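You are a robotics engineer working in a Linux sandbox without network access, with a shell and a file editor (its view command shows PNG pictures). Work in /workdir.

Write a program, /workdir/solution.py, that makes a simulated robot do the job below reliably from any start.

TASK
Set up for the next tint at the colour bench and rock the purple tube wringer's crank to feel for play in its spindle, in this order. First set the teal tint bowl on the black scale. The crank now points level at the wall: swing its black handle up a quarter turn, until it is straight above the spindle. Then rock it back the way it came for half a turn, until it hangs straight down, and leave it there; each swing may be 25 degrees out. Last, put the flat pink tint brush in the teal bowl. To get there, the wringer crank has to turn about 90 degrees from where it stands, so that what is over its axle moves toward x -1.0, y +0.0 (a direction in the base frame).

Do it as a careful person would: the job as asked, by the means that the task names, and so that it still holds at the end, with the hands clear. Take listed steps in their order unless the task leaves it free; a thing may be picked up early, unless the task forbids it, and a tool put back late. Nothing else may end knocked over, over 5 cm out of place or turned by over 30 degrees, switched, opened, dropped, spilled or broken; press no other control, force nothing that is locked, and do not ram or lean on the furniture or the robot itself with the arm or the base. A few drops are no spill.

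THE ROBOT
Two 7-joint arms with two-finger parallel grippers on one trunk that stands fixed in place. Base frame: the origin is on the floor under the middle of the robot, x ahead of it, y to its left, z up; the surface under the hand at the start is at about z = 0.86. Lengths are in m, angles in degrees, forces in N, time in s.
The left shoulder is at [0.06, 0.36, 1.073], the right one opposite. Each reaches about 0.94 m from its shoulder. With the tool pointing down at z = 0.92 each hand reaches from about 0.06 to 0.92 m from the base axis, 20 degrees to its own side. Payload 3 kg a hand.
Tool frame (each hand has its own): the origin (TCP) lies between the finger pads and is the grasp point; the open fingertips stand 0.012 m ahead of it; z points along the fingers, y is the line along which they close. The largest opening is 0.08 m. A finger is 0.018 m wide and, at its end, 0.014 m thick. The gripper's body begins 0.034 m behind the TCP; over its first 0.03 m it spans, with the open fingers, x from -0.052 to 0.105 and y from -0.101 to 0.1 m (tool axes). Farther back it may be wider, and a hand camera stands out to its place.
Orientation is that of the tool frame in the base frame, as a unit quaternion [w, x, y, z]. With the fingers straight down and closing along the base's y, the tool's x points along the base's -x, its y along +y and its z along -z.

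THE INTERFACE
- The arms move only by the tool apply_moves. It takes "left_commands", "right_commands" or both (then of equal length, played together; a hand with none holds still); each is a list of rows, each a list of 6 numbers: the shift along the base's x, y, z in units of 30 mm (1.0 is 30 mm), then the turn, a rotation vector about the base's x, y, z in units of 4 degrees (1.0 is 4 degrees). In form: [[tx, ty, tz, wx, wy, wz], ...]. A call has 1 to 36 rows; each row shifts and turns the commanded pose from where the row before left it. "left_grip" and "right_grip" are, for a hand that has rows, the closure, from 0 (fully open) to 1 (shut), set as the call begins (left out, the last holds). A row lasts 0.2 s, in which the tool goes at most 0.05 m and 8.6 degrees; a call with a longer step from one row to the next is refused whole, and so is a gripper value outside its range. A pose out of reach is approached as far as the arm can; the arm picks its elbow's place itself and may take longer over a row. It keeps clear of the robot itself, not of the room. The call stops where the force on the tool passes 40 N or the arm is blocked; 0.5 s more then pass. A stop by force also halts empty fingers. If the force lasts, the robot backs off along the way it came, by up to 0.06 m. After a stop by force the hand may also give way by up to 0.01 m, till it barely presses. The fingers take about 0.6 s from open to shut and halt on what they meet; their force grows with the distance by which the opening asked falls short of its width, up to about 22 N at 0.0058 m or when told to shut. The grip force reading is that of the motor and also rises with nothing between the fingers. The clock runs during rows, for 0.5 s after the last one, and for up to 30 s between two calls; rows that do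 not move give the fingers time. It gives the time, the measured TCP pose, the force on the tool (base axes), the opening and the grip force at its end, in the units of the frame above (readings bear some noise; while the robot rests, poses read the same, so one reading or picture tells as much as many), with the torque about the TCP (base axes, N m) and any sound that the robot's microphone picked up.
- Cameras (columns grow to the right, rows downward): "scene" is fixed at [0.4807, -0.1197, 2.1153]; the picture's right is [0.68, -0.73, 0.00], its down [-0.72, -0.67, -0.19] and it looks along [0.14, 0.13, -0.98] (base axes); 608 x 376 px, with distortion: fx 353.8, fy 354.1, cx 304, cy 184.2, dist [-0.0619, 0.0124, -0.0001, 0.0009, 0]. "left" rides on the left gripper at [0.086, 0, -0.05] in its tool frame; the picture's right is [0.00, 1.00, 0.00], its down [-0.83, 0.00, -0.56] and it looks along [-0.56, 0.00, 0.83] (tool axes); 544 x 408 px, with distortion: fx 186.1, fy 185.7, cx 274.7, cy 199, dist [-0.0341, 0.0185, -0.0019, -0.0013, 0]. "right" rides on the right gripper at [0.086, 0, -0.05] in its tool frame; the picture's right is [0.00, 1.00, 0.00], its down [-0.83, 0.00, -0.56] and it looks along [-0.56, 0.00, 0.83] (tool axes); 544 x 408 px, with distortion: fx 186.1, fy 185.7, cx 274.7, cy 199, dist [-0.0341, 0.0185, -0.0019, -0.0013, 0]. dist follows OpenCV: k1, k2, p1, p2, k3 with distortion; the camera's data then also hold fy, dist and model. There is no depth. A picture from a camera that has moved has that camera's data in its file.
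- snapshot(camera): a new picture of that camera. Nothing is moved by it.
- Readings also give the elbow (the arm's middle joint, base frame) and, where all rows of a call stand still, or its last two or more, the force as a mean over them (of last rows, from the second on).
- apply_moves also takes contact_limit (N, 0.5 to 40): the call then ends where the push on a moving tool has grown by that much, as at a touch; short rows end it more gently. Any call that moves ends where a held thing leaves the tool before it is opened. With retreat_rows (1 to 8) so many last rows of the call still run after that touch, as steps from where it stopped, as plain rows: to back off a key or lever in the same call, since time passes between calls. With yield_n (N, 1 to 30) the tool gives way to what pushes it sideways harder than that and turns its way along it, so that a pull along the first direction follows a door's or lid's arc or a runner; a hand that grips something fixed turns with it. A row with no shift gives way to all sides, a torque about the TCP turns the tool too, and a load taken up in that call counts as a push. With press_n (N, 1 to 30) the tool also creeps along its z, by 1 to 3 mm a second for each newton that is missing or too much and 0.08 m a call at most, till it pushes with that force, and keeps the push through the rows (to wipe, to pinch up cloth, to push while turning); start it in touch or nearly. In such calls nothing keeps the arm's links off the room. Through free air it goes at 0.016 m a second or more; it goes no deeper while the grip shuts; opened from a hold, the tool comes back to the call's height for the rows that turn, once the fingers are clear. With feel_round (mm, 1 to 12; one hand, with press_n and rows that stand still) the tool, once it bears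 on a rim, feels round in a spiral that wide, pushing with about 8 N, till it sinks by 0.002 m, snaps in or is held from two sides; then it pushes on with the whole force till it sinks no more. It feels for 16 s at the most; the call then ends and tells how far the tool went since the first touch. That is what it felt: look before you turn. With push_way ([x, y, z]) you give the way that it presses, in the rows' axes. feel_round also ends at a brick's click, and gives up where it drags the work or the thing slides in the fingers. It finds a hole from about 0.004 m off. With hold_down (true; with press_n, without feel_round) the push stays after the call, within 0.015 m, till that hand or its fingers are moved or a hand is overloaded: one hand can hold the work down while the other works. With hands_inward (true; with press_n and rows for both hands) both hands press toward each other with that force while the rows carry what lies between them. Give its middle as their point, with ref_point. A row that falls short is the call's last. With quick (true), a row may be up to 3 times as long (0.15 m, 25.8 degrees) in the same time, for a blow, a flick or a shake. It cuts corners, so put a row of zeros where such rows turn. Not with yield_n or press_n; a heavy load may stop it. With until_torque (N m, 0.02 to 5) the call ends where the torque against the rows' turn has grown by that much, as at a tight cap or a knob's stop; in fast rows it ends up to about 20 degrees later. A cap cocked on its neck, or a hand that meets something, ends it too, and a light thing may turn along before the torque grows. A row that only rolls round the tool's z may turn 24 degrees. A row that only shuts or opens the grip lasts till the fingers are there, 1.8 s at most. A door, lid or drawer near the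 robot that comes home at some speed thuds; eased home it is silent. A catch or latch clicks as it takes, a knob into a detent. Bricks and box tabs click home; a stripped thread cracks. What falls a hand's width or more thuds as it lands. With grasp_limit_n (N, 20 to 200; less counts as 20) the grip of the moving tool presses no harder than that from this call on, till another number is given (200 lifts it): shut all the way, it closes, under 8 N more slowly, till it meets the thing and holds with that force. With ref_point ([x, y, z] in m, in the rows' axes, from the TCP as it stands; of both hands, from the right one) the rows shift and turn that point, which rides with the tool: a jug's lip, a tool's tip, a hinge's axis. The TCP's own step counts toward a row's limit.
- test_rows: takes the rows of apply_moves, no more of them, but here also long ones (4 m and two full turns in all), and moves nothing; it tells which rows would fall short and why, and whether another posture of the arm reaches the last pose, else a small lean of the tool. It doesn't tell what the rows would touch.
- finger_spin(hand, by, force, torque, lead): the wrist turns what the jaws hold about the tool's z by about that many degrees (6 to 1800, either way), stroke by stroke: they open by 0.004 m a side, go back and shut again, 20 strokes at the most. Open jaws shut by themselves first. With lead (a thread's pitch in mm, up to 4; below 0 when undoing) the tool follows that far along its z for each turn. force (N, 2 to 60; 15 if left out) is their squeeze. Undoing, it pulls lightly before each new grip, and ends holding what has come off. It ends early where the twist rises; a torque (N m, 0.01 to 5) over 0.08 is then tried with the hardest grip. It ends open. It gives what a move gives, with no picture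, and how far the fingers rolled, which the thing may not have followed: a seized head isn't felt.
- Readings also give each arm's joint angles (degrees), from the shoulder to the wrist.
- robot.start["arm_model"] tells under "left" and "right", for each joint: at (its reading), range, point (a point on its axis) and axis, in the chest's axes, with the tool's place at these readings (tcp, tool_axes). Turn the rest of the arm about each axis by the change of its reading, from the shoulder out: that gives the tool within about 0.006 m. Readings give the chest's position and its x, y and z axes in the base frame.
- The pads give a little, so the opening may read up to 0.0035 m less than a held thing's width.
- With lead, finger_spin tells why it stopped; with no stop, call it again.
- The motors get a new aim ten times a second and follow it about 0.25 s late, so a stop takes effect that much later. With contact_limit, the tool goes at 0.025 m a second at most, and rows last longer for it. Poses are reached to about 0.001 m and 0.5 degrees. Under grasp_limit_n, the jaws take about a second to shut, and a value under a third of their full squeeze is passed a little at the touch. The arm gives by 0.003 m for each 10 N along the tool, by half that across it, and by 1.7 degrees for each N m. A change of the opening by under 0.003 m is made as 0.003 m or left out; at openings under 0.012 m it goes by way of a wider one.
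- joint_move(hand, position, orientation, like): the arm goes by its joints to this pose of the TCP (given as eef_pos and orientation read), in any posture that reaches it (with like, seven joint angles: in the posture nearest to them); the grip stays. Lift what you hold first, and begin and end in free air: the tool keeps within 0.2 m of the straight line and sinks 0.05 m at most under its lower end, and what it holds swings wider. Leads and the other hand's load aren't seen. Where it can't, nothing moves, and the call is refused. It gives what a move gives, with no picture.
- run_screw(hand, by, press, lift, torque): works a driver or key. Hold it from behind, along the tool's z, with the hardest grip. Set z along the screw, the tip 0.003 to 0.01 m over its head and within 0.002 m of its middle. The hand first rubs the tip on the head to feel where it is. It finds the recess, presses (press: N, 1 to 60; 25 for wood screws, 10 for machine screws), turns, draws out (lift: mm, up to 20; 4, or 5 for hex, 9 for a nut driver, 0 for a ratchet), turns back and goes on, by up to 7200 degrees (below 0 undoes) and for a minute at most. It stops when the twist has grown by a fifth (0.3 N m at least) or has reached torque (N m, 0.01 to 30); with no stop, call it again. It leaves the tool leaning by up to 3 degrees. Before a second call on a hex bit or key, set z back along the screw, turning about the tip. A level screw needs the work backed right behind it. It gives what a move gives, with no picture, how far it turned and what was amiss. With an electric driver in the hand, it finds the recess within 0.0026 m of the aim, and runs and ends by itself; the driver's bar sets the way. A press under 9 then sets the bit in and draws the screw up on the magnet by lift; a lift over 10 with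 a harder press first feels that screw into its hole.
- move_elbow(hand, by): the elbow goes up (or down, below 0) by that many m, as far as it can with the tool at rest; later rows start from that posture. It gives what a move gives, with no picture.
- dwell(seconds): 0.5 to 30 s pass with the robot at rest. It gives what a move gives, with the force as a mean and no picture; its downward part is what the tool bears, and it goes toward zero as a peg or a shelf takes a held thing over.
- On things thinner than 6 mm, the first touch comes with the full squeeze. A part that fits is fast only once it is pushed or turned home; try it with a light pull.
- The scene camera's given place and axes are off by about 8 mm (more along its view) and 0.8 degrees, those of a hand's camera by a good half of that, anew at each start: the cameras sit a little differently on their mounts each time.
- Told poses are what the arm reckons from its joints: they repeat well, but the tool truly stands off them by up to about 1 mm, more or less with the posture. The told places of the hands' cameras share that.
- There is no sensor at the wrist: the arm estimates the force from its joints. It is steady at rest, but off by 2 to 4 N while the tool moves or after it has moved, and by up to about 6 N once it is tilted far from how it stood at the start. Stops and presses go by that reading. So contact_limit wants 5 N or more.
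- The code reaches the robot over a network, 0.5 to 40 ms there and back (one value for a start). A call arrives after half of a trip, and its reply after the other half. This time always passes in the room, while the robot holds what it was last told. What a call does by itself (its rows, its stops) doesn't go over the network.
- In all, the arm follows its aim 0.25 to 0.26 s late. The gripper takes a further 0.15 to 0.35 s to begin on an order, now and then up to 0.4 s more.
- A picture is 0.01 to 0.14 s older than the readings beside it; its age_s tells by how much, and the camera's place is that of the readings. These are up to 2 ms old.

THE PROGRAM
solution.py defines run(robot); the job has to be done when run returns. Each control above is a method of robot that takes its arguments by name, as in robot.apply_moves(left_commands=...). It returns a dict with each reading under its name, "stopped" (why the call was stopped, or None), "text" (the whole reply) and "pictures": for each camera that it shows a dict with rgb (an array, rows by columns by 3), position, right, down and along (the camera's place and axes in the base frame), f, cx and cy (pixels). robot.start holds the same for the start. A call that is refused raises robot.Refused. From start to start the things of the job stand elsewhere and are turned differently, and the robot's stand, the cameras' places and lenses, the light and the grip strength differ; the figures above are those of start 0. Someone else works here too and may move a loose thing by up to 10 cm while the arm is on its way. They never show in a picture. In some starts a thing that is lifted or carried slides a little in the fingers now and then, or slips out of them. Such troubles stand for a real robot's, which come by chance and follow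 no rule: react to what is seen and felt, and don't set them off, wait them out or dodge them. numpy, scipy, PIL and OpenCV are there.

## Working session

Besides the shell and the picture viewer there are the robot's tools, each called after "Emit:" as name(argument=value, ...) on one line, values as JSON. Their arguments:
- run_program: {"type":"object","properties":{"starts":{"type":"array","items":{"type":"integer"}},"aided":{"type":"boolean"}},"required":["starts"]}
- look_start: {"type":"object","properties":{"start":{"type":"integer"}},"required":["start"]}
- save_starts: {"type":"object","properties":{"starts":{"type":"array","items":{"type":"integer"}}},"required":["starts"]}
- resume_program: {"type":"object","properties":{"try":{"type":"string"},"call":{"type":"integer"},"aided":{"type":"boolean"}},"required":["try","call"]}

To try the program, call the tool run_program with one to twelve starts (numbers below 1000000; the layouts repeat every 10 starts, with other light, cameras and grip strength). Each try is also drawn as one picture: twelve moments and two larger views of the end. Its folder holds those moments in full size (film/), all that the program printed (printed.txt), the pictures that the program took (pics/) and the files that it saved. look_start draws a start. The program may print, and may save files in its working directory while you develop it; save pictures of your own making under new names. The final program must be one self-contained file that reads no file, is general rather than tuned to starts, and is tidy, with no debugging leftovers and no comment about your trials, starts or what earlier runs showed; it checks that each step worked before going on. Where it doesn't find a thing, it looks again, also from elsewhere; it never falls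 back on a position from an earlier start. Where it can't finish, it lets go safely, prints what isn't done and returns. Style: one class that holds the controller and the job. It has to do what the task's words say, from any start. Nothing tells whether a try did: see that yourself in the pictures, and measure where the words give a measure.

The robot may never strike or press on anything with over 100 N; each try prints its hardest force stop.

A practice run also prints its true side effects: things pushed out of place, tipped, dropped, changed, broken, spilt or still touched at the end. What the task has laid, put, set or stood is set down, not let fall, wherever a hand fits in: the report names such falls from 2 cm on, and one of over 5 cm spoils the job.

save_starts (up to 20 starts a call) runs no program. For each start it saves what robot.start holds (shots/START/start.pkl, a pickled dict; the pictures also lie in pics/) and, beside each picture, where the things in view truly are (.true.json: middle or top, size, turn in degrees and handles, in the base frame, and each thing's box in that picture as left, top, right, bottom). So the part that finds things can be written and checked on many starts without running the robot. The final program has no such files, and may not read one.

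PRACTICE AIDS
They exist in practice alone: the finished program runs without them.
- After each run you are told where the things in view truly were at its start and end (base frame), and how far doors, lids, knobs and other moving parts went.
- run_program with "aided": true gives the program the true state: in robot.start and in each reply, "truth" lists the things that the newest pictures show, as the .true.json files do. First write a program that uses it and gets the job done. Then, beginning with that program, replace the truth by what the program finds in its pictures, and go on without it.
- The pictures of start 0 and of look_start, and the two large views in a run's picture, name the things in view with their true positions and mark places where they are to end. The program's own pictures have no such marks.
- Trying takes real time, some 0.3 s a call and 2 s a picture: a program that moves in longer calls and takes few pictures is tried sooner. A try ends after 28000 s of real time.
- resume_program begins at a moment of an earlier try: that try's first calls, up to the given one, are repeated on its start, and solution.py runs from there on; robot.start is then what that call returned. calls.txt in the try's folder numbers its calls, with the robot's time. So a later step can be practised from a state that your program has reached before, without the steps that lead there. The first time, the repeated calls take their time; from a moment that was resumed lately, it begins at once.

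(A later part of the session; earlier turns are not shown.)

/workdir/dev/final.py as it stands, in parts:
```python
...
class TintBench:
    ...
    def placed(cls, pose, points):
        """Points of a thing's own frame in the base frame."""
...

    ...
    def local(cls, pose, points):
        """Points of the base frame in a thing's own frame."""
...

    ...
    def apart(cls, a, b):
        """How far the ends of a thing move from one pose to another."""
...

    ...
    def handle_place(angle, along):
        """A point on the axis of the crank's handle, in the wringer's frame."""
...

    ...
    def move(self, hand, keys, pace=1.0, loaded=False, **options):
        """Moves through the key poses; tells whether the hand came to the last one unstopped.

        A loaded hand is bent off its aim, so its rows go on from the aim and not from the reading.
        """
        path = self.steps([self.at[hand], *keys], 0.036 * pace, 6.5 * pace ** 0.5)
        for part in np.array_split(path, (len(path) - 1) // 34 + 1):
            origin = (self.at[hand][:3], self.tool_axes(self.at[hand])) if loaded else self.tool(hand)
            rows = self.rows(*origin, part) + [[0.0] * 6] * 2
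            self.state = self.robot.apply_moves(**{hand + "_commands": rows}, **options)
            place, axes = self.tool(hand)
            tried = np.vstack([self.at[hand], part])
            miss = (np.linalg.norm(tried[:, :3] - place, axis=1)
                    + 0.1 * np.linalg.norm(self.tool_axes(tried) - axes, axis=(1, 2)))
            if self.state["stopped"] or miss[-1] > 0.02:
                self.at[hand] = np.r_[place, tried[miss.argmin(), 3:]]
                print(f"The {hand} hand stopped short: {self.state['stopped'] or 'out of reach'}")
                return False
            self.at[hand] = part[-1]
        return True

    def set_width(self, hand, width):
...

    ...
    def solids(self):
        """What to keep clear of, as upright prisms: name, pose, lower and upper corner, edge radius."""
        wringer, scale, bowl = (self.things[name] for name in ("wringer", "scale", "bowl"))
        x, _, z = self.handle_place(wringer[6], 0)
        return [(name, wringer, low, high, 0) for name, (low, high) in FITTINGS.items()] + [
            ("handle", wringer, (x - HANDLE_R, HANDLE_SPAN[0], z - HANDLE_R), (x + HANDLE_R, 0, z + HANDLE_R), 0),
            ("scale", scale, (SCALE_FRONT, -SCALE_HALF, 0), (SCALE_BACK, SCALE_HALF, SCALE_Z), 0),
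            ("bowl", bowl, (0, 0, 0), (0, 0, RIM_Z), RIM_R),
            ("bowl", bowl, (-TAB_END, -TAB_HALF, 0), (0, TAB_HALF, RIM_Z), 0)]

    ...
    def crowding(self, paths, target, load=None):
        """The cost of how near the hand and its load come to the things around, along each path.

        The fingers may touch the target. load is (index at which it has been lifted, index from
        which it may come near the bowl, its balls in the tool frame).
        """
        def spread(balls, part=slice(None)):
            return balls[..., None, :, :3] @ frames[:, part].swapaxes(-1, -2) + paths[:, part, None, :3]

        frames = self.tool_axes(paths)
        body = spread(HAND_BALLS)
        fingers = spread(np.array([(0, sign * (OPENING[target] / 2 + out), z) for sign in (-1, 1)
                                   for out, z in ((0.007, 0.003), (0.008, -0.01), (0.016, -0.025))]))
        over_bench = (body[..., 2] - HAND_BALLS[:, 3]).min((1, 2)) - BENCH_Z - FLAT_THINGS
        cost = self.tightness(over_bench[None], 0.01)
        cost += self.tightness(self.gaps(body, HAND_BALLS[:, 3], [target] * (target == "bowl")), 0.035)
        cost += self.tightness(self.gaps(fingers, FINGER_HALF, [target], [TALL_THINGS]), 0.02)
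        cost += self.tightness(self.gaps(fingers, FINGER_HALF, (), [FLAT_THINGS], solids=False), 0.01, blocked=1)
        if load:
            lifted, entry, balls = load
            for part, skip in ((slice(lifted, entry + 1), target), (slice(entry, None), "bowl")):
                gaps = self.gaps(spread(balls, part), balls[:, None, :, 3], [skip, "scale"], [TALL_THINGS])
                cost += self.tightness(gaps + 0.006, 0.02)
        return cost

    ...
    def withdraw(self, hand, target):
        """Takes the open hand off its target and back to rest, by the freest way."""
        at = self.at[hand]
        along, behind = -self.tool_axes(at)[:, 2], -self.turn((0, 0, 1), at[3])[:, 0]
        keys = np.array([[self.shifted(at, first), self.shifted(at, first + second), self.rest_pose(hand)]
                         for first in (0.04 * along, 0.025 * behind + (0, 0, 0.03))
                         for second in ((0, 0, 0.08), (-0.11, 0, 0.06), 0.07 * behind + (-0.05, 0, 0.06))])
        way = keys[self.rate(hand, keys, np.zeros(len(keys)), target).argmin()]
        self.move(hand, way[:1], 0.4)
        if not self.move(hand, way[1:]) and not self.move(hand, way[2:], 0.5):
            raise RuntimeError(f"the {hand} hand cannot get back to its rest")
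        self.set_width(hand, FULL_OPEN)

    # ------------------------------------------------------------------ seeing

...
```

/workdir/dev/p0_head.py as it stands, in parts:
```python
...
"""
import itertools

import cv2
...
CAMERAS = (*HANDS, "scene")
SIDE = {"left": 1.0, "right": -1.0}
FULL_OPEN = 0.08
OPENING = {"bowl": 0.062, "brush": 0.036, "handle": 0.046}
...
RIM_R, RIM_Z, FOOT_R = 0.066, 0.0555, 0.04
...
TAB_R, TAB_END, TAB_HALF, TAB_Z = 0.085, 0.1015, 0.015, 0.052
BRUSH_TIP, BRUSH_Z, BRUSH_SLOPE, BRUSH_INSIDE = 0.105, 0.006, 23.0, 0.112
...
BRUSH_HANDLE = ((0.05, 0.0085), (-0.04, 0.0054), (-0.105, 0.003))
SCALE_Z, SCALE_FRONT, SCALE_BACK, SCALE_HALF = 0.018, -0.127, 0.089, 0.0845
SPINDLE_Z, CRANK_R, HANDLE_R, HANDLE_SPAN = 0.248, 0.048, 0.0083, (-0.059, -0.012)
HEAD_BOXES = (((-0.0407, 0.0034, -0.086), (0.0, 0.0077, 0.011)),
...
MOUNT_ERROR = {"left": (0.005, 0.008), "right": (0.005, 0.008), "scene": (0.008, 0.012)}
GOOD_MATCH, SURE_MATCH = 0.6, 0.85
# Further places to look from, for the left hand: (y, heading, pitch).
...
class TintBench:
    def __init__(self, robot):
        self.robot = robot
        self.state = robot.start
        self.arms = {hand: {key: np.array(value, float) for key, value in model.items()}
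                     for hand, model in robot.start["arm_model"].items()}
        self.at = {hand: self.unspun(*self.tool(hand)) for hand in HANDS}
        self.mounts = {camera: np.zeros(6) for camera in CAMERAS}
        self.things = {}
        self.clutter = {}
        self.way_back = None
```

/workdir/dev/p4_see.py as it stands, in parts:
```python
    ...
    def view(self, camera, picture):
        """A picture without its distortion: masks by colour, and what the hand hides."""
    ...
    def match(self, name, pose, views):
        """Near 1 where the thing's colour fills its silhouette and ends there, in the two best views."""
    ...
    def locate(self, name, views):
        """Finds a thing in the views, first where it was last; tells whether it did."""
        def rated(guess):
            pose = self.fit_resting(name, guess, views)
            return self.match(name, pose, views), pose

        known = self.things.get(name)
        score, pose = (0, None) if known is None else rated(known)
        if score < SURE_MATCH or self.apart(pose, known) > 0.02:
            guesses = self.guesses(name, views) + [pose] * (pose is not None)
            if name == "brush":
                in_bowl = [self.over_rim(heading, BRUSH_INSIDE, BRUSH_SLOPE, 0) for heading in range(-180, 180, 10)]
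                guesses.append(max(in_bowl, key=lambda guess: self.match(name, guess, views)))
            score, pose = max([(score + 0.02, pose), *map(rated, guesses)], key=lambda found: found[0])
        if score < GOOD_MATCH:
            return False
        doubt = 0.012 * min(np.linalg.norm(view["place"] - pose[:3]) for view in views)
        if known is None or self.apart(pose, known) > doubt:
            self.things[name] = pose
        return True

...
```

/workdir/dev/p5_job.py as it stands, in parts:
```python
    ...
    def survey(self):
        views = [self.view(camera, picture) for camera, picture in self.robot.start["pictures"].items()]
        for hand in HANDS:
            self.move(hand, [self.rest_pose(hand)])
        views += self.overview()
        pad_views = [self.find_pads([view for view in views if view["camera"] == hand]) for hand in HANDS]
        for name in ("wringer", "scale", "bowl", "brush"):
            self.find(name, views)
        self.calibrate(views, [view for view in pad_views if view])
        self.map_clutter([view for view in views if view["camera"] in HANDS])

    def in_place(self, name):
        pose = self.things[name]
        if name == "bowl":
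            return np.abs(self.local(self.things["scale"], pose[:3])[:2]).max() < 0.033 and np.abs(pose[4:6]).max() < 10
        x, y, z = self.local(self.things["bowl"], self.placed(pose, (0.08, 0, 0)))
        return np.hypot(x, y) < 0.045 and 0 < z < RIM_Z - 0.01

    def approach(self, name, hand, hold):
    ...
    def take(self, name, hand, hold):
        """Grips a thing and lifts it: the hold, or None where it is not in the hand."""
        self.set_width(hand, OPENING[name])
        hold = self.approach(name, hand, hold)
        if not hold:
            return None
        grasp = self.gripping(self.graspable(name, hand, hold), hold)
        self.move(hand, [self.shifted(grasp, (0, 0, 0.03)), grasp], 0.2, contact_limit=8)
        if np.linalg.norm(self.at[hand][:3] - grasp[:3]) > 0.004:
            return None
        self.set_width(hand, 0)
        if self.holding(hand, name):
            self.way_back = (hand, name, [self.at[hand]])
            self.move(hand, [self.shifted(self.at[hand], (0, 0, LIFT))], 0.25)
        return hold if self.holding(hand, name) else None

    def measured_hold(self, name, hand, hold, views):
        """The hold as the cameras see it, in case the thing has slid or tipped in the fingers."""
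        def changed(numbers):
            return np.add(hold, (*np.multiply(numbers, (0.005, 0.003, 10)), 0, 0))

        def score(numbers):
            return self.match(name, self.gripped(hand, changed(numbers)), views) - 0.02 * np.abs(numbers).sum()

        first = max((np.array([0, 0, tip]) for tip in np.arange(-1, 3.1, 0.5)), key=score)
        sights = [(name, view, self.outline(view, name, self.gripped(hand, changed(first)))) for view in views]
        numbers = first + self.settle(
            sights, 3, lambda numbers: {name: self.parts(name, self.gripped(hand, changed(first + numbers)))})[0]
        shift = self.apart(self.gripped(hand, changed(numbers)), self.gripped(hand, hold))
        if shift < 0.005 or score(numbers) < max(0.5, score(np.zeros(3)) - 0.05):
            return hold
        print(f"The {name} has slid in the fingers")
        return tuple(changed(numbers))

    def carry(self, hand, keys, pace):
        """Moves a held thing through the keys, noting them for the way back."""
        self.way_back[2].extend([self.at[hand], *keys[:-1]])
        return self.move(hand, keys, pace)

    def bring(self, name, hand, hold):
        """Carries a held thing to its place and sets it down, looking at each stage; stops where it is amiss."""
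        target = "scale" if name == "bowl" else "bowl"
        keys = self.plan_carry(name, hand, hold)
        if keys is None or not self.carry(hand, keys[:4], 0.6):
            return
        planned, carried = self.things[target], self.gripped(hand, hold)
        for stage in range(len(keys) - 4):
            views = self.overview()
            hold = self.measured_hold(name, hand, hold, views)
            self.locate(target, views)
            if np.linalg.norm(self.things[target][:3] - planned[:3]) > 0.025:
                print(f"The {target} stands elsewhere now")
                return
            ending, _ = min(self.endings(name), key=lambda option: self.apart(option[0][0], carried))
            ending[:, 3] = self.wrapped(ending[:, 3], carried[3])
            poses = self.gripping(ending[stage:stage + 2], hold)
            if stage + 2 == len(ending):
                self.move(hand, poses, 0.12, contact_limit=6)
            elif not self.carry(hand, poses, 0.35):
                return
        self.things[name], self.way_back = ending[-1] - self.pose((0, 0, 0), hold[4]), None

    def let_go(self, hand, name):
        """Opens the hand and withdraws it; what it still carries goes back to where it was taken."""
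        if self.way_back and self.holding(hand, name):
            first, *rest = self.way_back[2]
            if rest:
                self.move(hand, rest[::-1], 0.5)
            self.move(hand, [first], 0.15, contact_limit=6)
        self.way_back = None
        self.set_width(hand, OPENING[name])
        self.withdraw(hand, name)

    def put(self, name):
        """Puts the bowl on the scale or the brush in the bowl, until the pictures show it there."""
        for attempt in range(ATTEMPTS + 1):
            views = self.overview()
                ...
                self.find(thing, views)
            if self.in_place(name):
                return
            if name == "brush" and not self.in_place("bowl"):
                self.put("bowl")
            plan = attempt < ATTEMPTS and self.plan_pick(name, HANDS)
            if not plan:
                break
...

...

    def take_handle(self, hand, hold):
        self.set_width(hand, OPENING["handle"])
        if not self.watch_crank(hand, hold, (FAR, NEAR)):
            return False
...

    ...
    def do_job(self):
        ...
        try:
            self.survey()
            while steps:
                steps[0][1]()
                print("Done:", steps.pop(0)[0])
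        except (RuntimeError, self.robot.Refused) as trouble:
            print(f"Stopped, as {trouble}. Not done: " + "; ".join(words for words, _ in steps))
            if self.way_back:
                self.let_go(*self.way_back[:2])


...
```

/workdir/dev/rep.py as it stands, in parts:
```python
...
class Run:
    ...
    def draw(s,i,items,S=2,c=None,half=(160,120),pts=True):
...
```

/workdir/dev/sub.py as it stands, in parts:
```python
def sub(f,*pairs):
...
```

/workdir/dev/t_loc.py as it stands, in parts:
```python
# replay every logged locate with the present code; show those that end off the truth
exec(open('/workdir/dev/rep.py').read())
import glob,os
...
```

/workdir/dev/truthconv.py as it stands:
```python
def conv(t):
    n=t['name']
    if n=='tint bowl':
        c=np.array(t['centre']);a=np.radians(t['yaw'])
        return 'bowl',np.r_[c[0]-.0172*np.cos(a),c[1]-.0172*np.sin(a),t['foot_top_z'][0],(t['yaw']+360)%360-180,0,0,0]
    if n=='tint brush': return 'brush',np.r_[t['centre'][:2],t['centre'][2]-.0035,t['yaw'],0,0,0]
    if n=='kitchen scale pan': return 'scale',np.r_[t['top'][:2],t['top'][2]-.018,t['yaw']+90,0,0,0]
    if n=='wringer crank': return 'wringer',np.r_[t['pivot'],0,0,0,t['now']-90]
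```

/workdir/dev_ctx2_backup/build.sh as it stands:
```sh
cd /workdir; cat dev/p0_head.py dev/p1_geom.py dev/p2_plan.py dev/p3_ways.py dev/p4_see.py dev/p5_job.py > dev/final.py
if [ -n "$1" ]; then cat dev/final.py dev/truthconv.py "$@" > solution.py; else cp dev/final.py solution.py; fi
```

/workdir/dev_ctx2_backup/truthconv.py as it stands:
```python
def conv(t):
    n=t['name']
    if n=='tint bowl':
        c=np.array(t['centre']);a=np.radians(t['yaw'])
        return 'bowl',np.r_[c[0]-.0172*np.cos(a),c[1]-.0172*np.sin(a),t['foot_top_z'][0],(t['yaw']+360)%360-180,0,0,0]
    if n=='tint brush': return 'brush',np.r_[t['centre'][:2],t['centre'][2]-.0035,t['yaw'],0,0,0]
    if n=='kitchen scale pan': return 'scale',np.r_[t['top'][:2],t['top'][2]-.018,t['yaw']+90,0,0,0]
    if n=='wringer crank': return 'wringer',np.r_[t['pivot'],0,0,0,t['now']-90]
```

View /tmp/v.png

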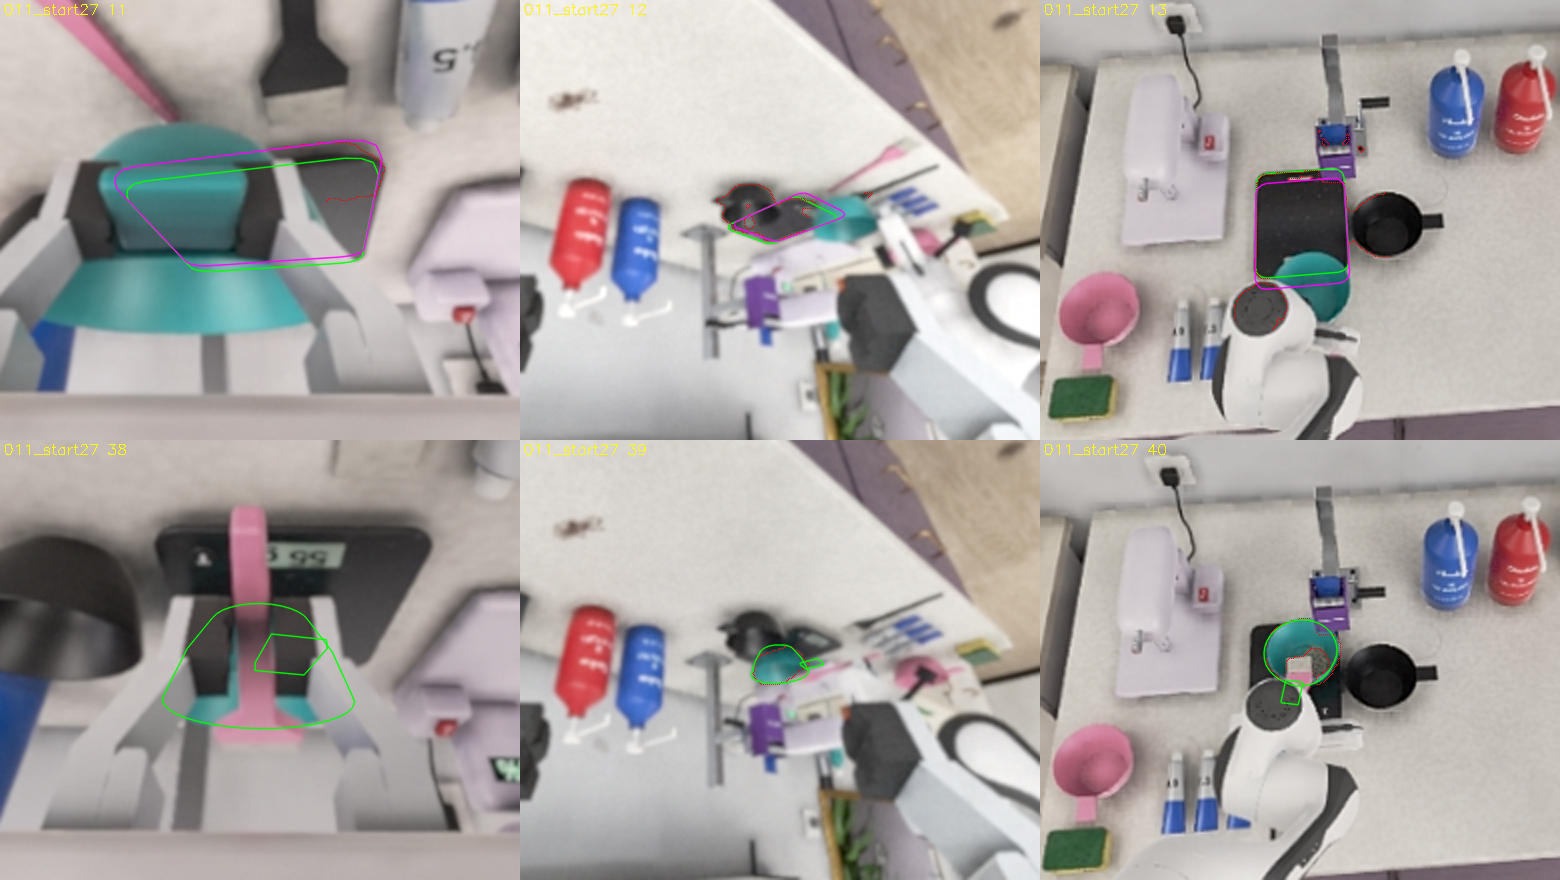

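```bash
cd /workdir; grep -c 'lies elsewhere' runs/*/printed.txt | grep -v ':0'; cp -r dev /workdir/dev_ctx3_backup; python3 - <<'E'
import sys;sys.path.insert(0,'/workdir/dev')
from sub import *
sub('p4_see.py',('''        doubt = 0.012 * min(np.linalg.norm(view["place"] - pose[:3]) for view in views)
        if known is None or self.apart(pose, known) > doubt:
            self.things[name] = pose
''','''        if known is None or self.match(name, pose, views) > self.match(name, known, views) + 0.015:
            self.things[name] = pose
'''),('''        """Finds a thing in the views, first where it was last; tells whether it did."""''',
'''        """Finds a thing in the views and notes a pose that suits them better; tells whether it was seen."""'''))
sub('p0_head.py',('GOOD_MATCH, SURE_MATCH = 0.6, 0.85','GOOD_MATCH, SURE_MATCH = 0.6, 0.93'),
('import itertools\n','import contextlib\nimport itertools\n'),
('''        self.way_back = None
''','''        self.working = None
        self.way_back = []
'''))
sub('p1_geom.py',('''                print(f"The {hand} hand stopped short: {self.state['stopped'] or 'out of reach'}")
''','''                if "contact_limit" not in options:
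                    print(f"The {hand} hand stopped short: {self.state['stopped'] or 'out of reach'}")
'''))
sub('p2_plan.py',('''        wringer, scale, bowl = (self.things[name] for name in ("wringer", "scale", "bowl"))
        x, _, z = self.handle_place(wringer[6], 0)
''','''        wringer, scale, bowl, brush = (self.things[name] for name in THINGS)
        x, _, z = self.handle_place(wringer[6], 0)
        rise = BRUSH_TIP * abs(np.sin(np.radians(brush[4])))
'''),('''            ("bowl", bowl, (-TAB_END, -TAB_HALF, 0), (0, TAB_HALF, RIM_Z), 0)]''',
'''            ("bowl", bowl, (-TAB_END, -TAB_HALF, 0), (0, TAB_HALF, RIM_Z), 0),
            ("brush", brush, (-BRUSH_TIP, 0, -rise), (BRUSH_TIP, 0, rise + BRUSH_Z), 0.008)]'''),
('[target] * (target == "bowl")','[target] * (target != "handle")'),
('[skip, "scale"], [TALL','[skip, "scale", "brush"], [TALL'))
sub('p0_head.py',('SIDE = {','THINGS = ("wringer", "scale", "bowl", "brush")\nSIDE = {'))
sub('p3_ways.py',('''        self.set_width(hand, FULL_OPEN)
''','''        self.set_width(hand, FULL_OPEN)
        self.working = None
'''))
sub('p5_job.py',('for name in ("wringer", "scale", "bowl", "brush"):','for name in THINGS:'),
('''    def in_place(self, name):
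        pose = self.things[name]
        if name == "bowl":
            return np.abs(self.local(self.things["scale"], pose[:3])[:2]).max() < 0.033 and np.abs(pose[4:6]).max() < 10
        x, y, z = self.local(self.things["bowl"], self.placed(pose, (0.08, 0, 0)))
        return np.hypot(x, y) < 0.045 and 0 < z < RIM_Z - 0.01
''','''    def bowl_on_scale(self, within):
        bowl = self.things["bowl"]
        offset = self.local(self.things["scale"], bowl[:3])[:2]
        return np.abs(offset).max() < within and np.abs(bowl[4:6]).max() < 10

    def brush_in_bowl(self):
        x, y, z = self.local(self.things["bowl"], self.placed(self.things["brush"], (0.08, 0, 0)))
        return np.hypot(x, y) < 0.045 and 0 < z < RIM_Z - 0.01
'''),
('''        self.set_width(hand, OPENING[name])
        hold = self.approach''','''        self.working = (hand, name)
        self.set_width(hand, OPENING[name])
        hold = self.approach'''),
('self.way_back = (hand, name, [self.at[hand]])','self.way_back = [self.at[hand]]'),
('if shift < 0.005 or','if shift < 0.008 or'),
('self.way_back[2].extend(','self.way_back.extend('),
('''                print(f"The {target} stands elsewhere now")
                return
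''','''                print(f"The {target} stands elsewhere now")
                return
            self.things[target] = np.r_[self.things[target][:2], planned[2:]]
'''),
('''self.pose((0, 0, 0), hold[4]), None''','''self.pose((0, 0, 0), hold[4]), []'''),
('first, *rest = self.way_back[2]','first, *rest = self.way_back'),
('''        self.way_back = None
        self.set_width''','''        self.way_back = []
        self.set_width'''),
('''            if self.in_place(name):
                return
            if name == "brush" and not self.in_place("bowl"):
                self.put("bowl")
''','''            if name == "brush" and not self.bowl_on_scale(SCALE_HALF - FOOT_R):
                print("The bowl has left the scale's pan")
                self.put("bowl")
                continue
            if self.brush_in_bowl() if name == "brush" else self.bowl_on_scale(WELL_CENTRED):
                return
'''),
('''    def take_handle(self, hand, hold):
''','''    def take_handle(self, hand, hold):
        self.working = (hand, "handle")
'''),
('''        try:
            self.survey()''','''        troubles = (RuntimeError, ValueError, self.robot.Refused)
        try:
            self.survey()'''),
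('except (RuntimeError, self.robot.Refused) as trouble:','except troubles as trouble:'),
('''            if self.way_back:
                self.let_go(*self.way_back[:2])''','''            if self.working:
                with contextlib.suppress(*troubles):
                    self.let_go(*self.working)'''))
sub('p0_head.py',('SCALE_Z, SCALE_FRONT, SCALE_BACK, SCALE_HALF = 0.018, -0.127, 0.089, 0.0845\n','SCALE_Z, SCALE_FRONT, SCALE_BACK, SCALE_HALF, WELL_CENTRED = 0.018, -0.127, 0.089, 0.0845, 0.033\n'))
E
grep -n 'in_place\|way_back' dev/*.py | grep -v final.py | cut -c1-140; sh dev/build.sh dev/log.py; time python3 dev/t_loc.py '011_start2*' 42
```

```text
runs/007_start0/printed.txt:1
runs/008_start5/printed.txt:1
runs/008_start7/printed.txt:2
runs/010_start16/printed.txt:1
runs/011_start27/printed.txt:1
runs/011_start28/printed.txt:1
dev/p0_head.py:100:        self.way_back = []
dev/p5_job.py:79:            self.way_back = [self.at[hand]]
dev/p5_job.py:103:        self.way_back.extend([self.at[hand], *keys[:-1]])
dev/p5_job.py:128:        self.things[name], self.way_back = ending[-1] - self.pose((0, 0, 0), hold[4]), []
dev/p5_job.py:132:        if self.way_back and self.holding(hand, name):
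dev/p5_job.py:133:            first, *rest = self.way_back
dev/p5_job.py:137:        self.way_back = []
011_start20 19 5
011_start21 bowl [38, 39, 40] True 0.72 [ -0.1  -2.2   0.  128.6   0.    0.    0. ] 0
011_start21 19 5
011_start22 bowl [38, 39, 40] True 0.98 [ 0.1  0.7  0.  12.2  0.   0.   0. ] 0
011_start22 22 6
011_start23 22 5
011_start24 22 6
011_start25 19 5
011_start26 22 6
011_start27 bowl [38, 39, 40] True 0.92 [ 0.8  2.8  0.  54.1  0.   0.   0. ] 0
011_start27 20 5
011_start28 20 5
011_start29 bowl [38, 39, 40] False 0.49 [3.2 4.5 0.  2.7 0.  0.  0. ] 0
011_start29 19 5
real	0m52.361s
user	0m52.804s
sys	0m0.828s
```

```bash
cd /workdir; cat > /tmp/a.py <<'E'
exec(open('/workdir/dev/rep.py').read())
rows=[]
for d in ('011_start21','011_start29'):
    r=Run(d);b=r.b
    e=[e for e in r.D['log'] if e['kind']=='locate' and e['name']=='bowl' and e['views'][0]==38][0]
    b.things=copy.deepcopy(e['things']);V=[r.view(i) for i in e['views']];b.locate('bowl',V)
    print([round(float(b.match('bowl',p,[v])),2) for p in (e['things']['bowl'],b.things['bowl']) for v in V])
    rows.append(np.hstack([r.draw(i,[('bowl',e['things']['bowl'],(0,255,0)),('bowl',b.things['bowl'],(255,0,255))],S=2,half=(130,110)) for i in e['views']]))
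cv2.imwrite('/tmp/v.png',np.vstack(rows))
E
python3 /tmp/a.py
```

```text
[0.97, 0.0, 0.35, 0.78, 0.0, 0.65]
[0.0, 0.95, 0.03, 0.0, 0.95, 0.03]
```

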